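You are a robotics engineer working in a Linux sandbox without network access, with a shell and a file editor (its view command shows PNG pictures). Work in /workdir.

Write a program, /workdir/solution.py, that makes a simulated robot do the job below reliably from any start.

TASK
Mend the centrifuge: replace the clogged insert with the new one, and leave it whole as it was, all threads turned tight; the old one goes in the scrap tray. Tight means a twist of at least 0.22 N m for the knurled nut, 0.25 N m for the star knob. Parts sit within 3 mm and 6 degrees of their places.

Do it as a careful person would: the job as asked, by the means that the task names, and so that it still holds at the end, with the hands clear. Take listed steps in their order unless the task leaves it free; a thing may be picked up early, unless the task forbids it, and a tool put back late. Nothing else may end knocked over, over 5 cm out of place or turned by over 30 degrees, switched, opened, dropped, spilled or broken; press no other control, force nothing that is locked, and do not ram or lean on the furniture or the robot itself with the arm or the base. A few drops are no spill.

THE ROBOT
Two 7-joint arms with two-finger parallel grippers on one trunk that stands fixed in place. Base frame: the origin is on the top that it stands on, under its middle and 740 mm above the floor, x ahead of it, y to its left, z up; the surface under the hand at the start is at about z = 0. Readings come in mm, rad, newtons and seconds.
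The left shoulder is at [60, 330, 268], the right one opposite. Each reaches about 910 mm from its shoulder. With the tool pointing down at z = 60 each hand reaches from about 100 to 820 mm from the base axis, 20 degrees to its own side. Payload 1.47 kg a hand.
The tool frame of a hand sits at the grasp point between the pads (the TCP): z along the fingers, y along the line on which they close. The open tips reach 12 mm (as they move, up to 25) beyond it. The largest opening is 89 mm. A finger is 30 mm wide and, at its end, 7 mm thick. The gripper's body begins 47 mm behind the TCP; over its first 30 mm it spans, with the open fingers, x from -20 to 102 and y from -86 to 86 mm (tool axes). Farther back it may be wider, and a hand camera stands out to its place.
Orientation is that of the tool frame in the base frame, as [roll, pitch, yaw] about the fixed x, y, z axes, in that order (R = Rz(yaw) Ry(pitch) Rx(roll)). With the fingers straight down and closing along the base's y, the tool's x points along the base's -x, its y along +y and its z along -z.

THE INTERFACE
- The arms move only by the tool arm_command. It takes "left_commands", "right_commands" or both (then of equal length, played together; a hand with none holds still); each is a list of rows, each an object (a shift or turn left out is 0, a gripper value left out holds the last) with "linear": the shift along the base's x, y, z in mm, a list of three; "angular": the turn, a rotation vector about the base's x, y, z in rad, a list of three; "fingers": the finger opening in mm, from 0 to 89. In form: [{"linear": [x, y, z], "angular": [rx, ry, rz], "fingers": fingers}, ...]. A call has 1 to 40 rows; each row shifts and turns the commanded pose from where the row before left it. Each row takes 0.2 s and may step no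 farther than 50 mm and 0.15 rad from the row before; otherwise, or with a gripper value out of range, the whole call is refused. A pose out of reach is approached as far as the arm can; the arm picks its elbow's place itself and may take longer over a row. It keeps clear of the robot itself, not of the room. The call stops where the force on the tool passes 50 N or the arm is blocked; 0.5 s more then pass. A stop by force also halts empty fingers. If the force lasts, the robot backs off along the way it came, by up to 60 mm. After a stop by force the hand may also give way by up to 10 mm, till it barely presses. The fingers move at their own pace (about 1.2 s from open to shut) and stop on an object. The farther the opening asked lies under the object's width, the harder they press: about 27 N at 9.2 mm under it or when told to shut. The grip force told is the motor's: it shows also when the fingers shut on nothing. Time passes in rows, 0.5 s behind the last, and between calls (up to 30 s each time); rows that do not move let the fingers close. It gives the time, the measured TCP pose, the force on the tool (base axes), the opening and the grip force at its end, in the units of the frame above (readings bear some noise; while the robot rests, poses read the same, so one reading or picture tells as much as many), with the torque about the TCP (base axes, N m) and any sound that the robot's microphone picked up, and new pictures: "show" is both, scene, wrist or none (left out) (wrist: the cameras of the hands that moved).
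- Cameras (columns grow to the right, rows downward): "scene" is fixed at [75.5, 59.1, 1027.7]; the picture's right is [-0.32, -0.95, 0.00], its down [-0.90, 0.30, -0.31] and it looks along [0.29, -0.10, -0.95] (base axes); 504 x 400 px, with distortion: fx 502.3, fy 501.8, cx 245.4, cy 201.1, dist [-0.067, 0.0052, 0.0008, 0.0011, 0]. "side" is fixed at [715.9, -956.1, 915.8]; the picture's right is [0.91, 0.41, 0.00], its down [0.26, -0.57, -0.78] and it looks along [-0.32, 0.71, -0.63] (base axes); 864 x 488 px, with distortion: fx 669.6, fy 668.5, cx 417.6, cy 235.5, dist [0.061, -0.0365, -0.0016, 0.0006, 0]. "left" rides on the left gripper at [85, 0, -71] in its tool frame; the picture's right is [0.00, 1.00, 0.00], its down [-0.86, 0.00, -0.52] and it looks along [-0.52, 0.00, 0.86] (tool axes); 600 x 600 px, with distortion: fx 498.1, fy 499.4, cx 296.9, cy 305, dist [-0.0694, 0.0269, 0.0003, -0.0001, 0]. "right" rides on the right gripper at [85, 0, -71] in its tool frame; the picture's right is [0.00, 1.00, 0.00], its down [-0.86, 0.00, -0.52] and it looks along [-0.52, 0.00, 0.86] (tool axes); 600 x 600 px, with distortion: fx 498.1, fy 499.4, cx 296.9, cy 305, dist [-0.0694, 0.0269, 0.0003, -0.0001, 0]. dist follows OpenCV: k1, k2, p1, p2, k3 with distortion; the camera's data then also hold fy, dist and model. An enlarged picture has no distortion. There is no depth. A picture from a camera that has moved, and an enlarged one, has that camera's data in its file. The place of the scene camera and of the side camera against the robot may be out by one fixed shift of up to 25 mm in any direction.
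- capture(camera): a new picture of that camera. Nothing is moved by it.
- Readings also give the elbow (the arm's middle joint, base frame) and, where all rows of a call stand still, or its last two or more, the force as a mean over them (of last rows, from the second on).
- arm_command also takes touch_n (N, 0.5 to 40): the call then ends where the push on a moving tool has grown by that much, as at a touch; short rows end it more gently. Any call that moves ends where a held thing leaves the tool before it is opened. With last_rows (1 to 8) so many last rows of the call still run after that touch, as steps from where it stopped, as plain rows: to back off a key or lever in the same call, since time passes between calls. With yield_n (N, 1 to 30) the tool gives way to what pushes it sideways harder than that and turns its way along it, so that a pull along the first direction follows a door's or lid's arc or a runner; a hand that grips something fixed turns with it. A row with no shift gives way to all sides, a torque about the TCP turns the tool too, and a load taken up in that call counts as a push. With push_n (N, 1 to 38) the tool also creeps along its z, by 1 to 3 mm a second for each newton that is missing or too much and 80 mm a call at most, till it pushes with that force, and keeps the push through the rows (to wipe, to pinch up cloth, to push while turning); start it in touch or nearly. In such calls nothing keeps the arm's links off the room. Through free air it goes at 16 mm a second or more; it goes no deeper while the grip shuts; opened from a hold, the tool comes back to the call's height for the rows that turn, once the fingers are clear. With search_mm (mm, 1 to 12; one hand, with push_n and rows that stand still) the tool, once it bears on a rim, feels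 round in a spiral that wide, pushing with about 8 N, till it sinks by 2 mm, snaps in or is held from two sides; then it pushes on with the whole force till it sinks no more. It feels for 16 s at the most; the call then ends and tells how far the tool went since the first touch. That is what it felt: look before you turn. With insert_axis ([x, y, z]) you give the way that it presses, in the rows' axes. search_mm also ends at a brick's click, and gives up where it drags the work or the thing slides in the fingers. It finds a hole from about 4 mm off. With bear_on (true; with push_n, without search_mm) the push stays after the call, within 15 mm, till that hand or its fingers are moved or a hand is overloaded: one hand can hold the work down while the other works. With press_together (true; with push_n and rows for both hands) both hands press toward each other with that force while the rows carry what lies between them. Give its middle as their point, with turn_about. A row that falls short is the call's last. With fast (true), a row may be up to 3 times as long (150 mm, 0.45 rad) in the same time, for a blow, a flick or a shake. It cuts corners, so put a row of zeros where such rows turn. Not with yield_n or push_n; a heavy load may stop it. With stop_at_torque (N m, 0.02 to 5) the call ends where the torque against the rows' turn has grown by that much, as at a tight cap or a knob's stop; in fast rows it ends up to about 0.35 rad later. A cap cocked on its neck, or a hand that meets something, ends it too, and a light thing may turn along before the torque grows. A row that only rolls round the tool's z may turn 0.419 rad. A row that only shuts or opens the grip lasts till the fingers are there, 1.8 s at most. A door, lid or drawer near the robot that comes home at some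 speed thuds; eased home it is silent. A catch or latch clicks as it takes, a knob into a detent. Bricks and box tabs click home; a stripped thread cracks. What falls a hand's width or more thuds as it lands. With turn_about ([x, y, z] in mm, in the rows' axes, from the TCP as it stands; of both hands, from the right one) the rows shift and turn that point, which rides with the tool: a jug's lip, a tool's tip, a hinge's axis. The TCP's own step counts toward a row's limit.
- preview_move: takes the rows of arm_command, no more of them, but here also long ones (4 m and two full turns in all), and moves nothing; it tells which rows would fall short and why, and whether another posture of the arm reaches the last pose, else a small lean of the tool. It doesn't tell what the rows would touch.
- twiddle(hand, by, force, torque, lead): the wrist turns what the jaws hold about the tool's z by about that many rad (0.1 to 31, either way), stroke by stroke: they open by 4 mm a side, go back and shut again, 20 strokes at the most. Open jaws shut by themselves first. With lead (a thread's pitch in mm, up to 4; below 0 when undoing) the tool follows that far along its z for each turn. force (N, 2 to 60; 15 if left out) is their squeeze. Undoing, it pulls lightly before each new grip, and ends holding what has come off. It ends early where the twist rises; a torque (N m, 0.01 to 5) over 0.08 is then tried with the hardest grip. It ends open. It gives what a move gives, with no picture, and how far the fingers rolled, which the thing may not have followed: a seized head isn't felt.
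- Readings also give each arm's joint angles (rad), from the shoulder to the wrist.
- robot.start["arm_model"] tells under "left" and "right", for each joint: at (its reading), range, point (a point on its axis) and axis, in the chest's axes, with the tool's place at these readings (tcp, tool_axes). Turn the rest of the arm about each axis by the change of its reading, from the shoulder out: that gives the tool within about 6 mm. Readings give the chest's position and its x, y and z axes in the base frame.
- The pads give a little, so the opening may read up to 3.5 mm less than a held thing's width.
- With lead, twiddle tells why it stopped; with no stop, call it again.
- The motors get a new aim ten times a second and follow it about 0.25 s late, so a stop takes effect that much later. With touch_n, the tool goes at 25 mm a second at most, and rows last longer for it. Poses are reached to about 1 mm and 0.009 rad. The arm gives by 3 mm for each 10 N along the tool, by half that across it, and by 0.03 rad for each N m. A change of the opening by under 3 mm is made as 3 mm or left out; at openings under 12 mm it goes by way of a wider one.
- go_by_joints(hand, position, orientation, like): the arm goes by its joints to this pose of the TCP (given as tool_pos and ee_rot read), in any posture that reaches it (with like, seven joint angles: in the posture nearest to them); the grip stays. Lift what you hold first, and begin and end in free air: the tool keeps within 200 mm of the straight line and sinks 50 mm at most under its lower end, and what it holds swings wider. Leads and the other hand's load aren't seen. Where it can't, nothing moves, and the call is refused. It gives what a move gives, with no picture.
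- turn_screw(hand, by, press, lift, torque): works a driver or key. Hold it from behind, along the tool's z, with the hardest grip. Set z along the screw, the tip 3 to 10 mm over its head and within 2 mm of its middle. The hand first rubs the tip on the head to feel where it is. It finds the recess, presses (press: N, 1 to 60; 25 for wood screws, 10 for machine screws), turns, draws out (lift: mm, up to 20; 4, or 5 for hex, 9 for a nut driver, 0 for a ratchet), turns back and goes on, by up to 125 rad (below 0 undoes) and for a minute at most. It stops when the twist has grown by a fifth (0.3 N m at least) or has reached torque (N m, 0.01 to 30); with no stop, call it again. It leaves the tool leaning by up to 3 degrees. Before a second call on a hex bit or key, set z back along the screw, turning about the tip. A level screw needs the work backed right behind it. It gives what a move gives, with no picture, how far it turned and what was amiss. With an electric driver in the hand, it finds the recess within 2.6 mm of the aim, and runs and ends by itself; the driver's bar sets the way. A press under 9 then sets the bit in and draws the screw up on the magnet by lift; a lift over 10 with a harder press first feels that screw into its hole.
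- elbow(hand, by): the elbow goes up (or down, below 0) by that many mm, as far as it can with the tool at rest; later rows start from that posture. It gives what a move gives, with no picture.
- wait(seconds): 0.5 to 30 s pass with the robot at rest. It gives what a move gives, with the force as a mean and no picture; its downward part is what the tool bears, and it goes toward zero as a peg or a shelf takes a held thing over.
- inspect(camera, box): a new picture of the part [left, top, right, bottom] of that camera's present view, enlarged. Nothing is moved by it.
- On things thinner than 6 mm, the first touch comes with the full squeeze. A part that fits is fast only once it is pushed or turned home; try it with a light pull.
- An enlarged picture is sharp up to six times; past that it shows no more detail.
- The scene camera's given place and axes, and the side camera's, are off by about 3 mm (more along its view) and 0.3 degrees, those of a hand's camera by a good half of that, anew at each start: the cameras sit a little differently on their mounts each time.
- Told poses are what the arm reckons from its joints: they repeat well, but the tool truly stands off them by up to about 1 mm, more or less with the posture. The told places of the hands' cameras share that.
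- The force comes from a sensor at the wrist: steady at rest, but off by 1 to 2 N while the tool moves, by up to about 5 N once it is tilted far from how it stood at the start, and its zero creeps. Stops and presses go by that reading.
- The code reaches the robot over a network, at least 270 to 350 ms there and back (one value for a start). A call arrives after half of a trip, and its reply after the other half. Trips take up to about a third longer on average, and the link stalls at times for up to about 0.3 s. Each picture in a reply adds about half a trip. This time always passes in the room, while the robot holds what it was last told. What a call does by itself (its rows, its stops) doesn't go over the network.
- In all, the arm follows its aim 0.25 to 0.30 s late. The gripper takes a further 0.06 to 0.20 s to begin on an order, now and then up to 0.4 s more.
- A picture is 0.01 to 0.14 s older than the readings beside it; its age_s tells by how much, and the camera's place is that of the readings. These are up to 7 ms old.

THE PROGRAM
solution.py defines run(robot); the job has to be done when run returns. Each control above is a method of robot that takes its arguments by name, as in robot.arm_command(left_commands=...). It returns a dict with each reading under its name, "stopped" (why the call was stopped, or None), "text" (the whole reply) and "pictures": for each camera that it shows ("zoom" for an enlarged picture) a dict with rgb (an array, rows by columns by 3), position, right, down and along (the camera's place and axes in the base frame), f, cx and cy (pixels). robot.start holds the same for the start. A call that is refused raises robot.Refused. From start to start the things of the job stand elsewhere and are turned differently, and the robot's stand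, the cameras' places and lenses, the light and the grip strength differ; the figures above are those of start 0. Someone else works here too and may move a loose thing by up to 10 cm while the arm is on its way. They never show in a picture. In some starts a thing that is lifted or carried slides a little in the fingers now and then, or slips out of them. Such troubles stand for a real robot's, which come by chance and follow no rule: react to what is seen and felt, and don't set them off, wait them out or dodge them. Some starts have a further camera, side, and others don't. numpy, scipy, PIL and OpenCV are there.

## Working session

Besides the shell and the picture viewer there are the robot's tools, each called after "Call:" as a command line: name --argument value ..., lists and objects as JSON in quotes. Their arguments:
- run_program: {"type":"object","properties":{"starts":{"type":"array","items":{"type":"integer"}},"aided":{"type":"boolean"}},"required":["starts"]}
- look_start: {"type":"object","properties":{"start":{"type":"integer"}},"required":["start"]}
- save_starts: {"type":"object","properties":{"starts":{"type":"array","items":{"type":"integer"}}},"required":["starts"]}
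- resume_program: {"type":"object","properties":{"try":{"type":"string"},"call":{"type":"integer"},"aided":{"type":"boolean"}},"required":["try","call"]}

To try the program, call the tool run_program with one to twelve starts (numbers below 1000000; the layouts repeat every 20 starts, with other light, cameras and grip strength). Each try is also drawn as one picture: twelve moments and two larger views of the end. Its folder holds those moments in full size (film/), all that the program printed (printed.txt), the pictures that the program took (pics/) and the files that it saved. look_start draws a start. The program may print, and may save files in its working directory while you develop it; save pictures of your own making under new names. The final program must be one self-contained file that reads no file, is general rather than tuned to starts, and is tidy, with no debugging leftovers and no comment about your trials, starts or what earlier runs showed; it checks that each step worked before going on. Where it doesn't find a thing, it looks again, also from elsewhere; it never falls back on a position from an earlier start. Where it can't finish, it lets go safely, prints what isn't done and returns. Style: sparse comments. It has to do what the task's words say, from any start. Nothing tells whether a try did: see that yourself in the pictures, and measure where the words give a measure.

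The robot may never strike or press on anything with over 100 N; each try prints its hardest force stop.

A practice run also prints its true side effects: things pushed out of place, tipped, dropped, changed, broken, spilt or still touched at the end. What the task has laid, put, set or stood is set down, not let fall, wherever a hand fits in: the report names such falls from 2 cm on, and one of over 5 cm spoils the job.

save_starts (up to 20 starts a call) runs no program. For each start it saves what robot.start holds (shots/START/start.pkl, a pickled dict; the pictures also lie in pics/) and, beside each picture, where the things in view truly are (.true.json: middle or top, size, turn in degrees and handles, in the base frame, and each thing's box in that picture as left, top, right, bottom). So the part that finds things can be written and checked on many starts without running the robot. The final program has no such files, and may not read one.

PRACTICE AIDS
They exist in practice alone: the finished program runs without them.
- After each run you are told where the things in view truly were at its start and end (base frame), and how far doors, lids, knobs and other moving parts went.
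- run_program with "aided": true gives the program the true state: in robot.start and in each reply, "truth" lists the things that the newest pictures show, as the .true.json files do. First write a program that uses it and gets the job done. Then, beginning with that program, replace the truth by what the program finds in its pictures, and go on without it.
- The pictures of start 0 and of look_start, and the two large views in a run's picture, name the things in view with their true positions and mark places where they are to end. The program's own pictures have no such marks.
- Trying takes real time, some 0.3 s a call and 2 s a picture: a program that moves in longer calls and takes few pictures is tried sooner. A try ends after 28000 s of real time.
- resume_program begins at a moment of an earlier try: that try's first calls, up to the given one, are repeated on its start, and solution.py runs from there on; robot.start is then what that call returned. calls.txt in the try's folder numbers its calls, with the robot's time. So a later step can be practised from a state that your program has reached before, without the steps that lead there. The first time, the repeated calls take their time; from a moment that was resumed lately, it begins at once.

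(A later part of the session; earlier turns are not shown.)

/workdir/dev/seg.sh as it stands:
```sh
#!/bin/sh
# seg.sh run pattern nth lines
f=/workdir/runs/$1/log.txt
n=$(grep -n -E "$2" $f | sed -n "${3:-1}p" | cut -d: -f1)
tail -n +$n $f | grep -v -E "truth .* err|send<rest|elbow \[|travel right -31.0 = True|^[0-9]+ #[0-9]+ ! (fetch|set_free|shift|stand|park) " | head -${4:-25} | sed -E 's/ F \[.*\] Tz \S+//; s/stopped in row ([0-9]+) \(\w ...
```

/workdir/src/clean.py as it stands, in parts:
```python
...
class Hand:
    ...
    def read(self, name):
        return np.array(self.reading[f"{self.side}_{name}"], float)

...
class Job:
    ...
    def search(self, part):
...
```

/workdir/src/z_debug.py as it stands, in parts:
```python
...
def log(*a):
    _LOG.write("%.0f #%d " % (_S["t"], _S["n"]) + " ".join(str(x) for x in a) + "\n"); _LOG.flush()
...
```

```bash
cd /workdir; for s in 60 63 69 70 71 72 73 75 76 77; do python3 - $s <<'EOF'
import sys,re
L=open('/workdir/runs/023_start%s/log.txt'%sys.argv[1]).read().split('\n')
out=[]
for i,l in enumerate(L):
    if 'roll<screw_down' in l and not any('screw_down' in x for x in L[i+1:i+2]): out.append(re.search(r'Tz \S+',l).group(0))
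print(sys.argv[1],out,'previews',sum(' preview ' in l for l in L),'joints',sum('JOINTS' in l for l in L),'maxF',max(max(abs(float(v)) for v in m.group(1).split(',')) for l in L for m in [re.search(r' F \[(.*?)\]',l)] if m))
EOF
done; dev/seg.sh 023_start77 "separator cone slipped" 1 100 170 | grep -v "rest<\|< travel"
```

```text
60 ['Tz 0.03', 'Tz -0.01', 'Tz -0.02', 'Tz 0.0', 'Tz 0.0', 'Tz -0.02', 'Tz -0.03', 'Tz -0.01', 'Tz -0.01', 'Tz -0.01', 'Tz -0.21', 'Tz -0.01', 'Tz -0.24', 'Tz 0.0', 'Tz 0.38', 'Tz -0.02', 'Tz -0.01', 'Tz 0.02', 'Tz -0.02', 'Tz 0.03', 'Tz -0.01', 'Tz 0.02', 'Tz 0.02', 'Tz 0.0', 'Tz -0.04', 'Tz 0.0', 'Tz 0.02', 'Tz 0.03', 'Tz -0.12', 'Tz -0.01', 'Tz -0.37', 'Tz 0.89'] previews 0 joints 0 maxF 11.5
63 ['Tz -0.04', 'Tz -0.01', 'Tz 0.01', 'Tz 0.01', 'Tz 0.02', 'Tz 0.01', 'Tz -0.03', 'Tz -0.2', 'Tz -0.04', 'Tz -0.01', 'Tz 0.33', 'Tz 0.03', 'Tz -0.02', 'Tz 0.02', 'Tz 0.03', 'Tz 0.02', 'Tz 0.01', 'Tz -0.03', 'Tz 0.02', 'Tz 0.03', 'Tz 0.01', 'Tz -0.01', 'Tz 0.15', 'Tz 0.57'] previews 0 joints 1 maxF 8.9
69 ['Tz 0.0', 'Tz 0.05', 'Tz 0.03', 'Tz -0.02', 'Tz 0.0', 'Tz 0.0', 'Tz 0.0', 'Tz 0.03', 'Tz 0.02', 'Tz -0.17', 'Tz 0.01', 'Tz -0.26', 'Tz 0.25', 'Tz 0.03', 'Tz -0.01', 'Tz -0.01', 'Tz 0.01', 'Tz -0.01', 'Tz 0.03', 'Tz 0.0', 'Tz 0.04', 'Tz 0.0', 'Tz 0.03', 'Tz 0.0', 'Tz 0.05', 'Tz 0.03', 'Tz -0.3', 'Tz 0.0', 'Tz -0.16', 'Tz 0.64'] previews 0 joints 0 maxF 7.5
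70 ['Tz 0.02', 'Tz 0.01', 'Tz -0.01', 'Tz -0.02', 'Tz 0.03', 'Tz 0.02', 'Tz 0.02', 'Tz -0.19', 'Tz -0.12', 'Tz 0.06', 'Tz 0.02', 'Tz 0.04', 'Tz 0.0', 'Tz 0.05', 'Tz 0.03', 'Tz 0.0', 'Tz 0.02', 'Tz 0.05', 'Tz 0.02', 'Tz -0.14', 'Tz -0.1', 'Tz 0.73'] previews 0 joints 1 maxF 7.1
71 ['Tz -0.01', 'Tz 0.02', 'Tz -0.04', 'Tz 0.01', 'Tz 0.03', 'Tz -0.05', 'Tz 0.02', 'Tz -0.24', 'Tz -0.27', 'Tz 0.07', 'Tz 0.04', 'Tz -0.01', 'Tz 0.04', 'Tz 0.03', 'Tz 0.03', 'Tz 0.03', 'Tz -0.03', 'Tz 0.04', 'Tz 0.05', 'Tz -0.03', 'Tz -0.05', 'Tz 0.71'] previews 0 joints 0 maxF 9.5
72 ['Tz 0.04', 'Tz -0.01', 'Tz -0.01', 'Tz 0.01', 'Tz -0.02', 'Tz 0.0', 'Tz -0.03', 'Tz -0.02', 'Tz -0.17', 'Tz -0.16', 'Tz 0.0', 'Tz 0.07', 'Tz 0.04', 'Tz 0.02', 'Tz 0.0', 'Tz 0.04', 'Tz 0.04', 'Tz -0.01', 'Tz 0.04', 'Tz 0.03', 'Tz -0.02', 'Tz -0.01', 'Tz 0.03', 'Tz -0.63', 'Tz -0.01', 'Tz -0.63', 'Tz 0.9'] previews 0 joints 0 maxF 10.7
73 ['Tz 0.02', 'Tz -0.01', 'Tz 0.02', 'Tz -0.03', 'Tz -0.01', 'Tz -0.04', 'Tz -0.01', 'Tz -0.03', 'Tz 0.0', 'Tz -0.29', 'Tz -0.36', 'Tz -0.01', 'Tz 0.14', 'Tz 0.03', 'Tz -0.01', 'Tz 0.03', 'Tz 0.04', 'Tz -0.01', 'Tz 0.0', 'Tz 0.03', 'Tz -0.05', 'Tz 0.01', 'Tz 0.04', 'Tz -0.26', 'Tz -0.01', 'Tz -0.15', 'Tz 0.9'] previews 0 joints 0 maxF 13.7
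75 ['Tz 0.04', 'Tz 0.03', 'Tz 0.0', 'Tz 0.04', 'Tz 0.01', 'Tz 0.04', 'Tz 0.01', 'Tz 0.0', 'Tz 0.05', 'Tz -0.18', 'Tz -0.06', 'Tz 0.18', 'Tz 0.03', 'Tz 0.01', 'Tz 0.04', 'Tz 0.01', 'Tz 0.02', 'Tz 0.04', 'Tz 0.04', 'Tz 0.0', 'Tz 0.02', 'Tz -0.18', 'Tz -0.37', 'Tz 0.47'] previews 0 joints 0 maxF 8.7
76 ['Tz 0.06', 'Tz 0.06', 'Tz 0.05', 'Tz 0.04', 'Tz 0.02', 'Tz 0.04', 'Tz 0.02', 'Tz -0.24', 'Tz -0.2', 'Tz 0.25', 'Tz 0.06', 'Tz 0.03', 'Tz 0.03', 'Tz 0.03', 'Tz 0.07', 'Tz 0.03', 'Tz 0.07', 'Tz 0.04', 'Tz 0.03', 'Tz 0.08', 'Tz 0.02', 'Tz 0.07', 'Tz 0.07', 'Tz -0.22', 'Tz 0.03', 'Tz -0.4', 'Tz 0.99'] previews 0 joints 0 maxF 8.3
77 ['Tz 0.01', 'Tz 0.05', 'Tz 0.01', 'Tz 0.03', 'Tz 0.02', 'Tz 0.07', 'Tz 0.02', 'Tz 0.04', 'Tz -0.08', 'Tz 0.0', 'Tz -0.22', 'Tz 0.07', 'Tz 0.05', 'Tz 0.05', 'Tz 0.02', 'Tz 0.03', 'Tz 0.01', 'Tz 0.06', 'Tz 0.05', 'Tz 0.06', 'Tz 0.04', 'Tz 0.04', 'Tz -0.06', 'Tz -0.08', 'Tz 0.64'] previews 0 joints 0 maxF 9.8
438 #191 ! travel the separator cone slipped out of the fingers
438 #191 ! set_down the separator cone slipped out of the fingers
438 #191 > recover separator cone
440 #192   r send<fingers<back_off 1 [372.0, -300.3, 102.9] q7 -19 w 54.2 0.0  
442 #193   r send<feel<back_off 2 [372.2, -300.2, 127.6] q7 -19 w 54.2 0.1  
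442 #193 > search separator cone
446 #195   r send<follow<attempt 9 [351.2, -288.8, 420.6] q7 18 q [33, -61, -11, 140, -20] w 88.9 0.0  
454 #200   r send<follow<attempt 10 [438.0, -245.5, 241.3] q7 11 q [24, -38, -12, 160, -16] w 88.9 0.0  
459 #204   r send<follow<attempt 5 [447.7, -327.6, 242.6] q7 15 q [15, -38, -16, 159, -20] w 88.9 0.1  
460 #206    fallen 2 [478.0, -282.0, 0.0] P([476.13, -282.46, 23.59] y-180 l178 s0.91) truth []
460 #206 < examine separator cone [478.2, -282.3, 11.0] = P([476.13, -282.46, 23.59] y-180 l178 s0.91)
466 #208   r send<follow<attempt 12 [440.0, -286.4, 419.7] q7 10 q [22, -42, -10, 133, -12] w 88.9 0.1  
467 #210 < find_tray = P([270.11, -310.35, 0.0] y65 l0 s0.94)
467 #210 > park separator cone
467 #210 > set_free separator cone G(30 12.4 t45)
467 #210 > shift separator cone G(30 12.4 t45)
467 #210 > pick_up right separator cone G(60 -18.0 t45) 8
475 #212   r send<follow<attempt 26 [473.4, -280.3, 69.8] q7 -39 q [43, 4, -25, 149, -92] w 88.9 0.0  
476 #213   r send<feel<pick_up 1 [473.5, -280.5, 70.0] q7 -39 w 88.9 0.0  
476 #214    sight CONE P([475.39, -282.52, 22.98] y180 l179 s0.68) d [-0.74, -0.07, -0.61]
478 #215   r send<settle<pick_up 2 [472.2, -279.4, 69.9] q7 -39 w 88.9 0.1  
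481 #216   r send<feel<pick_up 3 [472.5, -279.8, 27.8] q7 -28 w 88.9 0.1  
483 #217   r send<fingers<close_on 1 [472.5, -279.6, 28.1] q7 -28 w 57.7 27.6  
485 #218   r send<follow<go 6 [471.9, -279.9, 70.0] q7 -39 w 57.7 27.4  
485 #219    sight_load CONE P([475.45, -283.28, 64.28] y180 l179 s0.90) d [0.66, -0.46, -0.6]
485 #219 < pick_up = True
485 #219 > stand right G(30 12.4 t45)
485 #219 > set_down right
496 #221   r send<follow<attempt 40 [389.3, -422.1, 77.0] q7 122 q [2, -7, -15, 152, -12] w 57.7 27.1  
498 #222   r send<follow<attempt 7 [400.7, -449.9, 77.0] q7 157 q [-1, 1, -16, 142, -6] w 57.7 27.1  
498 #223    sight_load CONE P([398.75, -450.68, 69.77] y-116 l125 s0.88) d [-0.2, -0.01, 0.06]
503 #224   r send<feel<set_down 12 [401.0, -450.0, 31.6] q7 156 w 57.3 25.3 STOP11 the force on the tool changed by as much as was asked; the 
505 #225   r send<fingers<release 1 [401.1, -450.0, 31.7] q7 156 w 88.1 0.1  
505 #226    sight CONE P([383.89, -456.85, 22.66] y-116 l125 s0.21) d [-15.16, -6.07, -1.71]
505 #226 ! set_down the separator cone is not where it was
505 #226 > recover separator cone
507 #227   r send<fingers<back_off 1 [401.1, -450.0, 31.7] q7 156 w 88.1 0.1  
509 #228   r send<feel<back_off 2 [400.6, -449.7, 56.7] q7 156 w 88.1 0.1  
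509 #228 > search separator cone
514 #230   r send<follow<attempt 23 [365.1, -439.6, 419.5] q7 30 q [24, -60, -21, 136, -34] w 88.1 0.0  
523 #235   r send<follow<attempt 9 [355.2, -411.0, 242.1] q7 13 q [-4, -63, -12, 171, -18] w 88.1 0.0  
527 #239   r send<follow<attempt 5 [323.7, -485.3, 241.8] q7 16 q [-17, -64, -15, 171, -22] w 88.1 0.1  
530 #242    fallen 2 [373.0, -462.0, 0.0] P([372.78, -461.92, 23.13] y180 l179 s0.96) truth []
530 #242 < examine separator cone [372.6, -461.7, 11.0] = P([372.78, -461.92, 23.13] y180 l179 s0.96)
536 #244   r send<follow<attempt 12 [339.6, -447.5, 419.9] q7 11 q [-9, -58, -7, 140, -11] w 88.1 0.0  
538 #246 < find_tray = P([269.62, -311.45, 0.0] y65 l0 s0.96)
538 #246 > park separator cone
538 #246 > set_free separator cone G(30 12.4 t45)
538 #246 > shift separator cone G(30 12.4 t45)
538 #246 > pick_up right separator cone G(60 -18.0 t45) 8
544 #248   r send<follow<attempt 21 [375.6, -457.7, 69.7] q7 -32 q [21, 8, -20, 143, -45] w 88.1 0.1  
545 #249   r send<feel<pick_up 1 [375.3, -458.0, 69.8] q7 -32 w 88.1 0.1  
545 #250    sight CONE P([372.21, -461.87, 22.33] y180 l180 s0.74) d [-0.57, 0.04, -0.8]
547 #251   r send<settle<pick_up 2 [373.3, -458.5, 68.8] q7 -32 w 88.1 0.0  
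549 #252   r send<settle<pick_up 2 [374.1, -457.2, 70.1] q7 -32 w 88.1 0.0  
551 #253   r send<feel<pick_up 3 [373.9, -457.9, 28.4] q7 -28 w 88.1 0.1  
554 #254   r send<fingers<close_on 1 [373.9, -457.8, 28.7] q7 -28 w 59.7 27.9  
556 #255   r send<follow<go 6 [373.5, -457.8, 69.8] q7 -32 w 59.7 27.8  
556 #256    sight_load CONE P([372.45, -461.43, 63.57] y180 l180 s0.87) d [0.64, 0.44, 0.14]
556 #256 < pick_up = True
556 #256 > stand right G(30 12.4 t45)
556 #256 > set_down right
560 #258   r send<follow<attempt 10 [400.3, -451.0, 78.2] q7 -119 q [15, -3, -39, 147, 12] w 59.7 27.5  
560 #259    sight_load CONE P([400.86, -448.65, 71.0] y-171 l125 s0.95) d [-0.11, -0.57, -0.56]
565 #260   r send<feel<set_down 12 [400.2, -450.3, 31.4] q7 -130 w 59.7 27.9 STOP10 the force on the tool changed by as much as was asked; the 
567 #261   r send<fingers<release 1 [400.2, -450.3, 31.4] q7 -130 w 87.8 0.0  
567 #262    sight CONE P([401.8, -447.97, 24.48] y-170 l126 s0.89) d [1.04, -0.02, 0.28]
570 #263   r send<follow<go 4 [400.0, -450.7, 88.4] q7 -117 w 87.8 0.0  
570 #263 > shift separator cone G(30 12.4 t45)
570 #263 > pick_up right separator cone G(60 -18.0 t45) 8
573 #265   r send<follow<attempt 10 [403.1, -442.8, 93.8] q7 -39 q [15, 1, -11, 147, -57] w 87.8 0.1  
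574 #266   r send<feel<pick_up 1 [402.9, -442.8, 92.6] q7 -39 w 87.8 0.0  
574 #267    sight CONE P([401.55, -448.54, 25.09] y-169 l127 s0.85) d [-0.25, -0.57, 0.61]
576 #268   r send<settle<pick_up 2 [401.8, -443.1, 92.7] q7 -39 w 87.8 0.1  
580 #269   r send<feel<pick_up 4 [402.1, -443.3, 30.9] q7 -29 w 87.8 0.1  
582 #270   r send<fingers<close_on 1 [401.6, -443.3, 30.8] q7 -29 w 59.7 27.2  
584 #271   r send<follow<go 6 [401.1, -443.4, 72.8] q7 -36 w 59.7 27.6  
584 #272    sight_load CONE P([401.17, -448.98, 67.44] y-169 l127 s0.89) d [0.12, -0.34, 0.35]
584 #272 < pick_up = True
584 #272 > stand right G(30 12.4 t45)
584 #272 > set_down right
594 #274   r send<follow<attempt 36 [376.4, -493.7, 69.4] q7 156 q [-1, 13, 3, 143, -63] w 59.7 27.6  
594 #275    sight_load CONE P([374.69, -501.31, 67.21] y-34 l24 s0.91) d [0.17, -1.39, 2.01]
598 #276   r send<feel<set_down 12 [377.0, -494.3, 24.5] q7 162 w 59.7 27.2 STOP9 the force on the tool changed by as much as was asked; the  
600 #277   r send<fingers<release 1 [376.9, -494.4, 24.4] q7 162 w 87.8 0.1  
600 #278    sight CONE P([372.99, -501.97, 0.0] y-34 l0 s0.80) d [-2.29, -0.06, 0.0]
602 #279   r send<follow<go 3 [376.0, -494.6, 62.0] q7 156 w 87.8 0.0  
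602 #279 > scrap clogged insert
602 #279 > take_off clogged insert
612 #281   r send<follow<attempt 40 [344.1, -69.9, 274.0] q7 -67 q [51, -14, 1, 125, -17] w 87.8 0.2  
614 #282   r send<follow<attempt 6 [267.3, 2.2, 245.2] q7 -53 q [61, -5, 20, 126, -40] w 87.8 0.0  
615 #283   r send<settle<take_off 2 [267.8, 1.1, 245.2] q7 -53 w 87.8 0.1  
623 #284   r send<feel<take_off 9 [267.4, 0.7, 74.9] q7 -32 w 87.8 0.0  
```

```bash
cd /workdir; for s in 70 72 77; do echo == $s; awk '/> screw_down knurled/{p=1} /> install thrust/{p=0} p' runs/023_start$s/log.txt | tail -22 | cut -c1-150; done
```

```text
== 70
873 #357   r send<settle<screw_down 2 [370.9, 150.4, 150.1] q7 -134 F [-0.4, 0.0, 0.1] Tz -0.01 w 60.5 0.1  
875 #358   r send<fingers<close_on 1 [370.9, 150.7, 150.4] q7 -134 F [0.0, 1.9, 0.1] Tz -0.02 w 36.7 27.1  
883 #359   r send<roll<screw_down 38 [370.3, 150.7, 149.2] q7 150 F [-3.2, 1.5, 0.3] Tz 0.02 w 36.7 27.0  
885 #360   r send<fingers<release 1 [370.9, 150.3, 150.5] q7 150 F [-0.7, -0.1, 0.1] Tz 0.01 w 59.8 0.1  
889 #361   r send<roll<screw_down 14 [370.3, 150.4, 150.0] q7 -134 F [-0.1, -0.1, 0.5] Tz 0.0 w 59.8 0.0  
890 #362   r send<settle<screw_down 2 [371.4, 149.9, 149.7] q7 -135 F [-0.3, -0.2, 0.3] Tz 0.0 w 59.8 0.0  
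892 #363   r send<fingers<close_on 1 [371.3, 150.4, 150.1] q7 -134 F [-0.1, 1.6, 0.3] Tz -0.04 w 36.7 26.6  
895 #364   r send<roll<screw_down 38 [370.6, 150.0, 150.1] q7 -59 F [-0.4, 0.4, 0.3] Tz -0.19 w 36.4 26.8 stopped in row 12 (right hand): the torque g
897 #365   r send<fingers<release 1 [370.5, 150.0, 150.1] q7 -59 F [-0.2, -0.3, 0.1] Tz 0.0 w 59.8 0.1  
898 #366   r send<roll<screw_down 4 [370.6, 149.7, 148.9] q7 -145 F [0.2, -0.2, 0.5] Tz 0.0 w 59.8 0.2  
900 #367   r send<settle<screw_down 2 [371.4, 150.1, 150.4] q7 -145 F [-0.2, 0.1, 0.2] Tz 0.0 w 59.8 0.0  
901 #368   r send<settle<screw_down 2 [370.3, 150.4, 149.4] q7 -145 F [-0.1, -0.1, 0.1] Tz 0.01 w 59.8 0.1  
904 #369   r send<fingers<close_on 1 [370.4, 150.3, 149.6] q7 -145 F [0.0, -0.1, 0.5] Tz -0.04 w 36.7 26.9  
905 #370   r send<roll<screw_down 40 [370.3, 150.3, 149.5] q7 -142 F [-0.7, 0.2, 0.7] Tz -0.12 w 36.4 26.5 stopped in row 3 (right hand): the torque g
906 #371   r send<fingers<release 1 [370.3, 150.2, 149.4] q7 -142 F [-0.4, 0.0, 0.2] Tz 0.01 w 59.8 0.1  
908 #372   r send<roll<screw_down 1 [370.4, 150.2, 149.5] q7 -150 F [-0.1, -0.2, 0.2] Tz 0.01 w 59.8 0.0  
909 #373   r send<settle<screw_down 2 [370.5, 150.3, 149.7] q7 -150 F [0.0, -0.2, 0.1] Tz 0.01 w 59.8 0.1  
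911 #374   r send<fingers<close_on 1 [370.4, 150.3, 149.7] q7 -150 F [0.2, 0.0, 0.6] Tz -0.1 w 37.1 26.9  
912 #375   r send<roll<screw_down 4 [370.6, 150.1, 149.5] q7 -93 F [-0.8, 0.0, 0.6] Tz 0.06 w 36.7 27.6  
914 #376   r send<fingers<release 1 [370.6, 150.0, 149.4] q7 -93 F [-0.3, -0.6, 0.5] Tz 0.0 w 59.8 0.2  
914 #377    sight NUT P([370.19, 150.45, 123.11] y-39 l0 s0.60) d [-0.8, 0.18, 1.11]
917 #378   r send<follow<go 4 [370.6, 150.7, 230.4] q7 -93 F [-0.1, -0.1, 0.1] Tz -0.01 w 59.8 0.0  
== 72
753 #322   r send<fingers<release 1 [270.4, -150.0, 151.5] q7 150 F [-0.2, -0.7, -0.2] Tz 0.0 w 60.0 0.1  
757 #323   r send<roll<screw_down 14 [269.9, -149.7, 151.2] q7 -113 F [-0.2, -0.8, -0.2] Tz -0.01 w 60.0 0.0  
758 #324   r send<settle<screw_down 2 [270.9, -149.9, 152.0] q7 -113 F [-0.2, -1.0, -0.1] Tz 0.0 w 60.0 0.2  
760 #325   r send<fingers<close_on 1 [270.8, -150.1, 152.0] q7 -113 F [-0.2, -0.8, 0.2] Tz 0.01 w 36.8 27.2  
769 #326   r send<roll<screw_down 38 [270.5, -149.7, 151.1] q7 150 F [0.9, 0.1, -0.2] Tz -0.02 w 36.8 27.6  
772 #327   r send<fingers<release 1 [270.5, -149.7, 151.9] q7 150 F [-0.3, -0.9, -0.1] Tz 0.0 w 60.0 0.0  
775 #328   r send<roll<screw_down 14 [270.5, -150.0, 151.6] q7 -113 F [-0.1, -0.9, -0.1] Tz 0.0 w 60.0 0.1  
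776 #329   r send<settle<screw_down 2 [270.6, -149.9, 151.7] q7 -113 F [-0.1, -0.8, -0.2] Tz 0.0 w 60.0 0.1  
778 #330   r send<fingers<close_on 1 [270.6, -150.1, 151.8] q7 -113 F [-0.4, -2.1, 0.5] Tz 0.01 w 36.8 27.8  
781 #331   r send<roll<screw_down 38 [270.5, -150.0, 151.5] q7 -40 F [0.0, -1.5, 0.1] Tz -0.17 w 36.5 28.0 stopped in row 12 (right hand): the torque 
783 #332   r send<fingers<release 1 [270.4, -150.0, 151.5] q7 -41 F [-0.2, -0.8, 0.0] Tz 0.01 w 59.7 0.2  
785 #333   r send<roll<screw_down 5 [270.4, -150.3, 152.0] q7 -138 F [-0.3, -0.8, 0.1] Tz 0.01 w 59.7 0.1  
786 #334   r send<settle<screw_down 2 [270.5, -149.7, 150.1] q7 -137 F [-0.3, -0.7, -0.3] Tz -0.01 w 59.7 0.0  
788 #335   r send<fingers<close_on 1 [270.6, -150.0, 150.3] q7 -137 F [0.5, -2.9, 0.5] Tz 0.0 w 36.8 27.9  
789 #336   r send<roll<screw_down 40 [270.5, -150.0, 150.2] q7 -134 F [-0.4, -1.5, 0.0] Tz -0.16 w 36.5 27.6 stopped in row 3 (right hand): the torque
791 #337   r send<fingers<release 1 [270.5, -150.0, 150.2] q7 -134 F [-0.2, -0.8, -0.1] Tz 0.0 w 60.0 0.1  
792 #338   r send<roll<screw_down 1 [270.5, -149.9, 150.1] q7 -148 F [-0.2, -0.8, -0.3] Tz 0.0 w 60.0 0.1  
793 #339   r send<fingers<close_on 1 [270.5, -150.1, 150.1] q7 -148 F [-0.1, -1.4, 0.2] Tz 0.02 w 37.1 27.8  
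795 #340   r send<roll<screw_down 4 [270.6, -150.0, 150.0] q7 -96 F [-0.8, -0.8, -0.2] Tz 0.07 w 36.8 27.7  
796 #341   r send<fingers<release 1 [270.6, -150.0, 150.0] q7 -96 F [-0.4, -0.8, -0.2] Tz 0.0 w 60.0 0.0  
796 #342    sight NUT P([269.22, -149.52, 122.69] y86 l0 s0.61) d [-0.97, 0.29, 0.69]
799 #343   r send<follow<go 4 [270.4, -149.6, 230.7] q7 -96 F [-0.2, -1.0, -0.2] Tz 0.01 w 60.0 0.0  
== 77
973 #434   r send<fingers<release 1 [270.0, -0.2, 152.3] q7 151 F [0.3, 0.0, 0.1] Tz 0.01 w 60.1 0.1  
976 #435   r send<roll<screw_down 14 [270.3, -0.0, 152.1] q7 -145 F [0.0, 0.0, 0.7] Tz 0.01 w 60.1 0.1  
978 #436   r send<settle<screw_down 2 [270.0, -0.3, 150.9] q7 -144 F [0.1, 0.1, 0.4] Tz 0.01 w 60.1 0.0  
980 #437   r send<fingers<close_on 1 [270.2, 0.6, 151.1] q7 -145 F [-1.2, 2.1, 0.6] Tz 0.04 w 36.7 28.1  
989 #438   r send<roll<screw_down 38 [270.0, 0.4, 149.9] q7 150 F [0.9, 3.5, 0.2] Tz 0.04 w 36.7 28.2  
990 #439   r send<fingers<release 1 [270.1, -0.5, 150.8] q7 149 F [0.2, 0.0, 0.7] Tz 0.01 w 60.1 0.0  
994 #440   r send<roll<screw_down 14 [269.9, -0.2, 150.8] q7 -144 F [0.4, 0.2, 0.5] Tz 0.0 w 60.1 0.1  
995 #441   r send<settle<screw_down 2 [269.7, -0.5, 149.8] q7 -144 F [-0.2, -0.4, 0.6] Tz 0.01 w 60.1 0.1  
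997 #442   r send<fingers<close_on 1 [269.8, 0.2, 149.8] q7 -144 F [-0.6, 1.7, 1.0] Tz -0.01 w 37.1 28.2  
1000 #443   r send<roll<screw_down 38 [270.3, -1.2, 149.5] q7 -59 F [-0.3, -2.7, 2.1] Tz -0.08 w 36.3 27.9 stopped in row 13 (right hand): the torque 
1002 #444   r send<fingers<release 1 [270.4, -0.2, 149.5] q7 -59 F [0.4, 0.2, 0.7] Tz 0.02 w 59.7 0.1  
1004 #445   r send<roll<screw_down 4 [270.5, -0.2, 149.6] q7 -150 F [0.0, 0.0, 0.2] Tz 0.0 w 59.7 0.0  
1005 #446   r send<fingers<close_on 1 [270.3, 0.3, 149.7] q7 -149 F [-1.0, 2.1, 0.4] Tz 0.02 w 36.7 27.6  
1007 #447   r send<roll<screw_down 40 [270.2, 0.2, 149.7] q7 -142 F [-1.3, 1.5, 0.8] Tz -0.22 w 36.3 28.1 stopped in row 3 (right hand): the torque gr
1008 #448   r send<fingers<release 1 [270.2, 0.2, 149.6] q7 -142 F [0.1, 0.4, 0.6] Tz 0.01 w 59.7 0.1  
1009 #449   r send<roll<screw_down 1 [270.0, 0.4, 149.5] q7 -150 F [0.5, -0.3, 0.6] Tz 0.01 w 59.7 0.0  
1011 #450   r send<settle<screw_down 2 [270.1, -0.5, 149.5] q7 -150 F [0.4, -0.1, 0.4] Tz 0.01 w 59.7 0.0  
1013 #451   r send<fingers<close_on 1 [269.9, -0.0, 149.8] q7 -150 F [0.2, 3.0, 0.2] Tz -0.02 w 37.1 27.2  
1014 #452   r send<roll<screw_down 4 [270.3, -0.3, 149.9] q7 -91 F [0.3, -0.4, 0.9] Tz 0.07 w 36.7 26.8  
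1016 #453   r send<fingers<release 1 [270.3, -0.3, 149.8] q7 -91 F [0.4, -0.1, 0.1] Tz 0.0 w 60.1 0.0  
1016 #454    sight NUT P([269.23, 0.41, 122.86] y127 l0 s0.56) d [-0.81, 0.69, 0.86]
1018 #455   r send<follow<go 4 [270.0, -0.5, 229.8] q7 -92 F [0.2, -0.2, 0.6] Tz 0.01 w 60.1 0.1  
```

```bash
cd /workdir; cat > dev/nip.py <<'EOF'
import sys,re,glob
for f in sorted(sum([glob.glob('/workdir/runs/%s*/log.txt'%a) for a in sys.argv[1:]],[])):
    L=open(f).read().split('\n'); out=[]
    for i,l in enumerate(L):
        if re.search(r'roll<screw_down 4 ',l) and 'close_on' in L[i-1]:
            q=lambda l:int(re.search(r'q7 (\S+)',l).group(1)); T=lambda l:float(re.search(r'Tz (\S+)',l).group(1))
            stops=[T(x) for x in L[max(i-16,0):i] if 'the torque' in x]
            out.append('turn %3d Tz %5.2f w %s stops %-16s'%(q(l)-q(L[i-1]),T(l),' '.join(re.search(r' w (\S+) (\S+)',l).groups()),stops[-2:]))
    print(f.split('/')[-2],' | '.join(out))
EOF
python3 dev/nip.py 019 021 023; grep -n -i "torque\|twist\|tight" runs/019_start40/printed.txt runs/023_start70/*.txt | grep -v log.txt | head; ls runs/023_start70
```

```text
019_start40 turn  59 Tz  0.46 w 36.8 28.6 stops [-0.25, -0.28]   | turn  11 Tz  0.76 w 42.2 27.2 stops [-0.25, -0.01]  
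019_start41 turn  58 Tz  0.42 w 36.9 24.4 stops [-0.23, -0.31]   | turn  12 Tz  0.56 w 42.9 27.3 stops [-0.14, -0.12]  
019_start42 turn  59 Tz  0.47 w 36.7 28.3 stops [-0.21, -0.27]   | turn  12 Tz  0.60 w 42.8 27.9 stops [-0.13, -0.27]  
019_start43 
019_start44 turn  57 Tz  0.07 w 36.7 27.7 stops [-0.2, -0.29]    | turn  10 Tz  0.89 w 42.8 27.3 stops [-0.31, -0.46]  
019_start45 turn  59 Tz  0.26 w 36.3 27.6 stops [-0.25, -0.25]   | turn  11 Tz  0.82 w 42.9 27.7 stops [-0.17, 0.0]    
019_start46 turn  57 Tz  0.29 w 37.1 28.3 stops [-0.27, -0.14]   | turn  12 Tz  0.66 w 42.8 27.8 stops [-0.37, -0.35]  
019_start51 turn  58 Tz  0.37 w 37.2 25.9 stops [-0.19, -0.27]   | turn  11 Tz  0.75 w 42.7 25.4 stops [-0.29, -0.28]  
019_start54 turn  59 Tz  0.39 w 36.7 28.1 stops [-0.21, -0.17]   | turn  11 Tz  0.86 w 42.5 27.1 stops [-0.13, -0.11]  
019_start56 
019_start57 turn  59 Tz  0.36 w 36.7 27.8 stops [-0.17, -0.21]   | turn  11 Tz  1.01 w 42.8 27.6 stops [-0.13, -0.3]   
019_start58 turn  57 Tz  0.39 w 36.8 27.8 stops [-0.2, -0.15]    | turn  12 Tz  0.65 w 42.8 28.0 stops [-0.18, -0.23]  
021_start41 turn  54 Tz  0.06 w 36.9 26.7 stops [-0.27, -0.06]   | turn  12 Tz  0.68 w 42.6 26.3 stops [-0.32, -0.35]  
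021_start43 turn  60 Tz  0.31 w 37.2 27.2 stops [-0.21, -0.05]   | turn  12 Tz  0.88 w 42.7 27.6 stops [-0.04, -0.25]  
021_start56 
023_start60 turn  59 Tz  0.38 w 36.8 28.0 stops [-0.21, -0.24]   | turn  11 Tz  0.89 w 42.7 27.3 stops [-0.12, -0.37]  
023_start63 turn  60 Tz  0.33 w 36.7 27.6 stops [-0.2, -0.04]    | turn  12 Tz  0.57 w 42.8 27.8 stops [0.01, 0.15]    
023_start67 
023_start69 turn  60 Tz  0.25 w 37.3 27.4 stops [-0.17, -0.26]   | turn  12 Tz  0.64 w 42.8 27.6 stops [-0.3, -0.16]   
023_start70 turn  57 Tz  0.06 w 36.7 27.6 stops [-0.19, -0.12]   | turn  11 Tz  0.73 w 42.8 26.9 stops [-0.14, -0.1]   
023_start71 turn  59 Tz  0.07 w 36.7 27.5 stops [-0.24, -0.27]   | turn  11 Tz  0.71 w 42.7 27.4 stops [-0.03, -0.05]  
023_start72 turn  52 Tz  0.07 w 36.8 27.7 stops [-0.17, -0.16]   | turn   9 Tz  0.90 w 42.9 27.2 stops [-0.63, -0.63]  
023_start73 turn  57 Tz  0.14 w 36.5 28.1 stops [-0.29, -0.36]   | turn  11 Tz  0.90 w 42.2 27.1 stops [-0.26, -0.15]  
023_start75 turn  60 Tz  0.18 w 36.9 27.9 stops [-0.18, -0.06]   | turn  12 Tz  0.47 w 42.8 27.4 stops [-0.18, -0.37]  
023_start76 turn  55 Tz  0.25 w 37.1 26.7 stops [-0.24, -0.2]    | turn  10 Tz  0.99 w 42.8 28.0 stops [-0.22, -0.4]   
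023_start77 turn  59 Tz  0.07 w 36.7 26.8 stops [-0.08, -0.22]   | turn  11 Tz  0.64 w 42.5 27.2 stops [-0.06, -0.08]  
023_start78 
calls.txt
dump.pkl
film
film.png
log.txt
pics
printed.txt
solution.py
```

```bash
cd /workdir; wc -l runs/0*/printed.txt | head -40; ls dev dev/old; grep -l -i "nip\|twist" runs/0*/printed.txt runs/0*/solution.py | head -20
```

```text
    46 runs/002_start0/printed.txt
    18 runs/003_start0/printed.txt
    41 runs/004_start0/printed.txt
    23 runs/005_start0/printed.txt
    33 runs/006_start0/printed.txt
    86 runs/007_start0/printed.txt
     9 runs/008_start0/printed.txt
    37 runs/009_start0/printed.txt
    75 runs/010_start0/printed.txt
    65 runs/011_start1/printed.txt
    23 runs/011_start12/printed.txt
    35 runs/011_start13/printed.txt
    34 runs/011_start15/printed.txt
    37 runs/011_start17/printed.txt
   101 runs/011_start2/printed.txt
    15 runs/011_start3/printed.txt
    65 runs/011_start7/printed.txt
    59 runs/011_start8/printed.txt
    35 runs/011_start9/printed.txt
     3 runs/012_start0/printed.txt
     3 runs/012_start12/printed.txt
     2 runs/012_start3/printed.txt
     2 runs/012_start4/printed.txt
     3 runs/013_start0/printed.txt
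     2 runs/013_start1/printed.txt
    10 runs/013_start10/printed.txt
     3 runs/013_start2/printed.txt
     2 runs/013_start3/printed.txt
    11 runs/013_start4/printed.txt
     3 runs/013_start5/printed.txt
     2 runs/013_start6/printed.txt
     2 runs/014_start1/printed.txt
     2 runs/014_start3/printed.txt
     2 runs/015_start0/printed.txt
     2 runs/015_start1/printed.txt
     2 runs/015_start2/printed.txt
     2 runs/015_start3/printed.txt
     3 runs/016_start27/printed.txt
     2 runs/016_start28/printed.txt
     3 runs/016_start29/printed.txt
dev:
build.sh
cam.py
cases.pkl
e1.py
e2.py
e3.py
ed.py
lib.py
mk.sh
mock.pkl
mock.py
mont.py
nip.py
old
prof.py
puton.py
seg.sh
show.py
stats.py
t1.py
t10.py
t11.py
t12.py
t13.py
t14.py
t15.py
t16.py
t17.py
t18.py
t19.py
t2.py
t20.py
t21.py
t22.py
t23.py
t24.py
t25.py
t26.py
t27.py
t3.py
t4.py
t5.py
t6.py
t7.py
t8.py
t9.py
vt.py

dev/old:
a_vision.py
b_arm.py
b_arm_016.py
b_arm_022.py
c_table.py
c_table_019.py
c_table_022.py
d_job.py
d_job_016.py
d_job_019.py
d_job_022.py
runs/012_start0/solution.py
runs/012_start12/solution.py
runs/012_start3/solution.py
runs/012_start4/solution.py
runs/013_start0/solution.py
runs/013_start1/solution.py
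runs/013_start10/solution.py
runs/013_start2/solution.py
runs/013_start3/solution.py
runs/013_start4/solution.py
runs/013_start5/solution.py
runs/013_start6/solution.py
runs/014_start1/solution.py
runs/014_start3/solution.py
runs/015_start0/solution.py
runs/015_start1/solution.py
runs/015_start2/solution.py
runs/015_start3/solution.py
runs/016_start27/solution.py
runs/016_start28/solution.py
```

```bash
cd /workdir; cut -c1-200 runs/009_start0/printed.txt | head -40; cut -c1-170 runs/010_start0/printed.txt | head -75
```

```text
at 462.8 [370.9, -57.2, 125.4] az-270 F [-0.4, -0.9, -1.0] Tz -0.06 w 54.9 0.1 
grip 465.0 [370.6, -57.3, 125.3] az-270 F [-0.4, -0.6, -0.7] Tz -0.05 w 30.0 26.6 
   T separator cone ([371.0, -50.0, 96.0], -90.0, 0, [85.0, 107.0])
up 471.0 [370.3, -57.1, 240.7] az-270 F [-0.1, -0.7, -1.0] Tz -0.02 w 30.0 27.0 
   T separator cone ([370.0, -49.0, 211.0], -90.0, 0, [200.0, 222.0])
down 476.6 [456.0, -96.3, 45.8] az-270 F [0.0, -0.8, -1.1] Tz -0.02 w 30.0 26.6 stopped in row 4 (right hand): the force on the tool changed by as much as 
   T separator cone ([455.0, -89.0, 14.0], -90.0, 7, [0.0, 29.0])
at 487.5 [370.4, -56.0, 76.1] az-270 F [-0.3, -1.0, -0.5] Tz -0.05 w 88.8 0.0 
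grip 490.2 [370.4, -55.9, 76.3] az-270 F [-0.4, -0.9, -0.4] Tz -0.06 w 64.0 25.8 
   T clogged insert ([370.0, -50.0, 67.0], -90.0, 0, [40.0, 94.0])
up 498.2 [370.4, -56.6, 241.2] az-270 F [-0.4, -0.7, -1.8] Tz -0.07 w 64.0 26.2 
   T clogged insert ([370.0, -50.0, 232.0], -90.0, 0, [205.0, 259.0])
off-centre down 503.8 [372.6, -55.5, 170.1] az-270 F [-1.3, -1.9, -1.0] Tz -0.04 w 64.0 26.3 stopped in row 8 (right hand): the force on the tool changed by as much as 
side 506.6 [375.3, -55.3, 173.7] az-270 F [-0.5, -1.1, -1.7] Tz -0.05 w 64.0 26.6 stopped in row 4 (right hand): the force on the tool changed by as much as 
side 510.0 [364.9, -55.2, 173.8] az-270 F [0.2, -1.1, -1.6] Tz -0.04 w 64.0 26.0 stopped in row 8 (right hand): the force on the tool changed by as much as 
side 512.8 [372.1, -51.6, 173.3] az-270 F [-0.3, -1.0, -2.0] Tz -0.06 w 64.0 25.7 stopped in row 4 (right hand): the force on the tool changed by as much as 
side 516.1 [371.6, -61.7, 173.6] az-270 F [-0.3, -0.6, -2.1] Tz -0.05 w 64.0 26.8 stopped in row 7 (right hand): the force on the tool changed by as much as 
down 523.3 [370.2, -55.5, 78.6] az-270 F [-0.6, -0.8, -0.3] Tz -0.05 w 63.6 26.6 stopped in row 11 (right hand): the force on the tool changed by as much as
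   T clogged insert ([370.0, -50.0, 67.0], -86.0, 0, [40.0, 94.0])
   T separator cone ([455.0, -89.0, 14.0], -90.0, 7, [0.0, 29.0])
! 532.8 [454.9, -96.7, 43.1] az-270 F [-0.5, -0.8, -0.2] Tz -0.08 w 54.9 0.0 stopped in row 5 (right hand): the force on the tool changed by as much as 
grip 534.7 [455.6, -96.6, 44.5] az-270 F [-0.1, -0.8, 2.5] Tz -0.06 w 30.4 26.9 
   T separator cone ([369.0, -49.0, 211.0], -90.0, 5, [197.0, 224.0])
down 543.5 [369.9, -57.5, 152.1] az-270 F [0.4, -1.2, -1.0] Tz -0.03 w 30.4 26.7 stopped in row 10 (right hand): the force on the tool changed by as much as
   T separator cone ([370.0, -50.0, 96.0], -91.0, 0, [85.0, 107.0])
grip 559.7 [231.5, 9.9, 103.7] az0 F [-0.2, 0.0, 1.2] Tz -0.04 w 36.0 27.0 
   T rotor cover ([370.0, -51.0, 241.0], -85.0, 1, [198.0, 283.0])
down 571.4 [370.1, -49.5, 143.8] az0 F [-0.1, -0.4, 1.1] Tz -0.03 w 35.6 27.1 stopped in row 17 (right hand): the force on the tool changed by as much as
   T rotor cover ([370.0, -50.0, 80.0], -85.0, 0, [38.0, 122.0])
grip 585.0 [480.0, -260.3, 26.1] az0 F [-0.1, 0.2, 0.9] Tz -0.03 w 37.2 26.0 
   T knurled nut ([370.0, -50.0, 220.0], 132.0, 0, [214.0, 227.0])
down 594.0 [370.2, -49.7, 157.1] az0 F [-0.2, 0.0, 1.4] Tz 0.0 w 36.8 25.5 stopped in row 12 (right hand): the force on the tool changed by as much as
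   T knurled nut ([370.0, -50.0, 138.0], 130.0, 0, [131.0, 144.0])
first 598.5 [370.0, -49.8, 156.1] az-300 F [0.4, 2.5, 2.8] Tz 0.01 w 36.8 25.9 
rest 600.0 [370.0, -49.8, 156.1] az-300 F [0.4, 2.5, 3.0] Tz 0.01 w 36.8 25.4 
   T knurled nut ([370.0, -50.0, 136.0], -170.0, 0, [130.0, 143.0])
pull 602.0 [370.0, -49.9, 156.1] az-300 F [2.1, 4.4, -1.5] Tz -0.03 w 36.8 25.8 
! 606.8 [370.2, -51.7, 207.5] az0 F [-0.1, -0.3, 0.5] Tz -0.03 w 50.1 0.0 
soft 608.2 [369.8, -51.0, 207.7] az0 F [0.1, -0.3, 0.6] Tz -0.03 w 32.8 0.0 
stroke 611.9 [370.3, -51.5, 205.9] az-300 F [-0.3, -0.3, 0.5] Tz -0.03 w 32.8 0.1 
soft 618.5 [369.7, -51.4, 206.5] az0 F [-0.3, 0.0, 0.5] Tz -0.03 w 32.8 0.0 
stroke 622.2 [370.0, -51.6, 204.6] az-300 F [-0.4, 0.0, 0.4] Tz -0.02 w 32.8 0.0 
soft 628.9 [370.2, -51.2, 204.6] az0 F [-0.3, 0.2, 0.3] Tz -0.03 w 32.8 0.0 
stroke 632.5 [369.8, -50.8, 202.8] az-300 F [-0.1, -0.2, 0.5] Tz -0.02 w 32.8 0.1 
soft 639.1 [370.1, -51.1, 203.4] az0 F [-0.2, -0.1, 0.6] Tz -0.03 w 32.8 0.1 
stroke 642.9 [370.2, -51.2, 201.4] az-300 F [0.0, 0.0, 0.5] Tz -0.04 w 32.8 0.2 
! 648.1 [370.3, -51.5, 201.9] az0 F [-0.3, 0.1, 0.5] Tz -0.03 w 50.1 0.1 
soft 649.5 [370.3, -51.4, 202.0] az0 F [-0.2, 0.2, 0.4] Tz -0.02 w 32.8 0.0 
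stroke 653.2 [370.2, -51.4, 200.8] az-300 F [-0.3, -0.1, 0.3] Tz -0.02 w 32.8 0.0 
! 658.4 [370.1, -51.6, 201.0] az0 F [-0.3, 0.2, 0.4] Tz -0.03 w 50.1 0.1 
soft 659.8 [370.2, -51.5, 201.0] az0 F [-0.1, 0.0, 0.1] Tz -0.03 w 32.8 0.2 
stroke 663.6 [369.8, -51.3, 199.5] az-300 F [-0.4, 0.0, 0.5] Tz -0.03 w 32.8 0.1 
! 668.8 [369.5, -51.1, 198.7] az0 F [0.0, 0.3, 0.5] Tz -0.03 w 50.1 0.0 
soft 670.2 [369.7, -51.3, 199.4] az0 F [-0.1, 0.3, 0.2] Tz -0.03 w 32.8 0.0 
stroke 674.1 [370.2, -51.3, 198.0] az-300 F [-0.3, 0.2, 0.4] Tz -0.04 w 32.8 0.1 
! 679.4 [369.9, -51.7, 197.5] az0 F [-0.3, 0.0, 0.4] Tz -0.02 w 50.1 0.0 
soft 680.9 [369.8, -51.5, 197.8] az0 F [-0.2, 0.2, 0.4] Tz -0.03 w 32.8 0.1 
stroke 684.8 [369.8, -51.2, 196.3] az-300 F [-0.1, 0.0, 0.5] Tz -0.03 w 32.8 0.2 
! 690.0 [370.2, -51.2, 196.2] az0 F [-0.1, 0.2, 0.3] Tz -0.03 w 50.1 0.0 
soft 691.5 [370.2, -51.1, 196.3] az0 F [-0.1, 0.2, 0.4] Tz -0.03 w 32.8 0.1 
stroke 695.1 [370.0, -50.9, 195.3] az-300 F [-0.1, 0.0, 0.5] Tz -0.02 w 32.8 0.1 
! 700.3 [370.3, -51.7, 195.3] az0 F [-0.1, -0.1, 0.1] Tz -0.02 w 50.1 0.0 
soft 701.7 [370.1, -51.7, 195.2] az0 F [-0.1, -0.1, 0.3] Tz -0.02 w 32.8 0.1 
stroke 705.4 [370.3, -51.0, 193.7] az-300 F [-0.1, -0.2, 0.7] Tz -0.02 w 32.8 0.0 
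free 711.0 [370.0, -51.7, 193.1] az0 F [-0.4, -0.1, 0.5] Tz -0.03 w 50.1 0.0 
hard 713.0 [370.0, -49.9, 193.8] az0 F [1.3, 4.9, 0.4] Tz -0.02 w 11.6 25.8 
tight 714.9 [369.8, -49.8, 193.9] az-3 F [-0.9, 2.9, 0.6] Tz 0.22 w 11.6 26.7 
tight 716.8 [369.5, -49.9, 193.9] az-6 F [-0.6, 2.8, 0.3] Tz 0.19 w 11.6 27.2 
tight 718.7 [369.3, -49.8, 194.0] az-9 F [-0.8, 3.4, 0.4] Tz 0.16 w 11.6 27.0 
tight 720.6 [369.2, -49.8, 194.0] az-12 F [-0.8, 3.5, 0.6] Tz 0.15 w 11.2 27.3 
tight 722.5 [369.1, -49.7, 194.0] az-15 F [-1.2, 3.5, 0.7] Tz 0.21 w 11.2 26.4 
tight 724.4 [369.1, -49.6, 194.0] az-18 F [-3.0, 3.2, 0.5] Tz 0.33 w 11.2 27.0 
tight 726.2 [368.9, -49.5, 194.0] az-21 F [-3.2, 3.2, 0.5] Tz 0.31 w 11.2 26.7 
tight 728.1 [369.1, -49.4, 194.1] az-24 F [-1.4, 2.8, 0.7] Tz 0.27 w 11.6 26.5 
tight 730.0 [369.2, -49.4, 194.0] az-27 F [-3.0, 3.3, 0.6] Tz 0.22 w 11.6 26.9 
tight 731.8 [369.2, -49.4, 194.0] az-30 F [-2.9, 3.7, 0.6] Tz 0.24 w 11.6 27.4 
tight 733.7 [369.1, -49.3, 194.0] az-33 F [-1.5, 6.1, 0.6] Tz 0.09 w 11.6 26.9 
tight 735.6 [369.2, -49.3, 194.1] az-36 F [-0.9, 5.7, 0.4] Tz 0.22 w 11.6 27.0 
   T knurled nut ([480.0, -260.0, 7.0], 132.0, 0, [0.0, 13.0])
open 738.4 [369.1, -49.3, 194.0] az-36 F [0.0, -0.2, 0.4] Tz -0.03 w 50.4 0.1 
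! 739.5 [370.6, -51.3, 237.9] az-36 F [-0.4, -0.1, 0.2] Tz -0.03 w 50.4 0.1 
! 741.4 [500.5, -172.3, 237.4] az0 F [-0.1, 0.0, 0.6] Tz -0.04 w 50.4 0.0 
! 743.1 [500.2, -172.4, 82.9] az0 F [-0.4, -0.2, 0.4] Tz -0.03 w 50.4 0.1 
! 745.2 [500.1, -172.2, 23.3] az0 F [-0.5, -0.5, 1.5] Tz -0.03 w 50.4 0.1 
grip 746.9 [500.3, -172.5, 25.2] az0 F [-0.6, -0.4, 4.7] Tz -0.04 w 28.9 27.0 
! 748.8 [499.1, -172.7, 222.0] az0 F [-0.3, 0.0, -0.5] Tz -0.04 w 28.9 27.1 
! 750.5 [369.2, -51.8, 222.4] az0 F [0.0, -0.3, -0.1] Tz -0.04 w 28.9 27.2 
   T thrust collar ([370.0, -52.0, 203.0], -90.0, 0, [197.0, 209.0])
! 752.0 [372.1, -51.5, 221.8] az0 F [-0.2, 0.0, -0.2] Tz -0.03 w 28.9 27.2 
down 753.8 [371.8, -51.3, 208.7] az0 F [-1.0, 0.5, 0.6] Tz -0.04 w 28.9 26.6 stopped in row 3 (right hand): the force on the tool changed by as much as 
   T thrust collar ([372.0, -52.0, 190.0], -90.0, 0, [184.0, 196.0])
down 756.7 [369.8, -51.0, 207.4] az0 F [0.5, 1.9, 1.0] Tz -0.03 w 28.9 27.0 stopped in row 2 (right hand): the force on the tool changed by as much as 
   T thrust collar ([370.0, -50.0, 140.0], -81.0, 0, [134.0, 146.0])
! 762.6 [215.8, -121.8, 211.8] az0 F [-0.4, 0.0, 0.2] Tz -0.03 w 62.0 0.0 
grip 766.7 [215.8, -121.6, 152.4] az0 F [-0.4, 0.2, 0.1] Tz -0.03 w 0.0 20.8 
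! 770.4 [371.0, -51.7, 354.0] az0 F [-0.3, 0.1, 0.2] Tz -0.03 w 0.0 20.6 
   T outer cover ([204.0, -39.0, 71.0], -90.0, 0, [0.0, 141.0])
down 776.8 [370.3, -51.4, 229.7] az0 F [-0.4, -0.3, 0.4] Tz -0.03 w 0.0 20.9 
! 777.9 [372.1, -52.0, 229.7] az0 F [-0.3, -0.3, 0.4] Tz -0.03 w 0.0 21.0 
down 780.0 [372.3, -51.3, 208.6] az0 F [-0.3, -0.5, 1.1] Tz -0.03 w 0.0 21.4 stopped in row 4 (right hand): the force on the tool changed by as much as 
   T outer cover ([204.0, -39.0, 71.0], -90.0, 0, [0.0, 141.0])
down 782.8 [370.4, -51.3, 208.7] az0 F [-0.3, -0.2, 1.1] Tz -0.02 w 0.0 21.1 stopped in row 2 (right hand): the force on the tool changed by as much as 
   T outer cover ([204.0, -39.0, 71.0], -90.0, 0, [0.0, 141.0])
grip 794.8 [430.0, -202.6, 26.9] az-30 F [0.0, -0.2, 0.5] Tz -0.02 w 42.4 26.4 
   T star knob ([369.0, -51.0, 214.0], 90.0, 0, [203.0, 225.0])
down 804.1 [371.4, -50.3, 208.2] az0 F [-2.2, 2.5, -0.6] Tz -0.02 w 42.4 26.7 stopped in row 5 (right hand): the force on the tool changed by as much as 
   T star knob ([370.0, -50.0, 193.0], 121.0, 0, [182.0, 204.0])
down 807.0 [370.8, -50.6, 209.2] az0 F [0.9, 1.6, 0.2] Tz -0.02 w 42.4 26.3 stopped in row 2 (right hand): the force on the tool changed by as much as 
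   T star knob ([370.0, -51.0, 193.0], 121.0, 0, [182.0, 204.0])
first 811.5 [370.6, -48.8, 204.3] az-300 F [0.8, 7.8, 2.4] Tz -0.01 w 42.4 26.6 
   T star knob ([370.0, -50.0, 188.0], -180.0, 0, [177.0, 199.0])
pull 813.5 [370.5, -48.9, 204.3] az-300 F [3.2, 7.8, -2.0] Tz -0.02 w 42.4 26.3 
```

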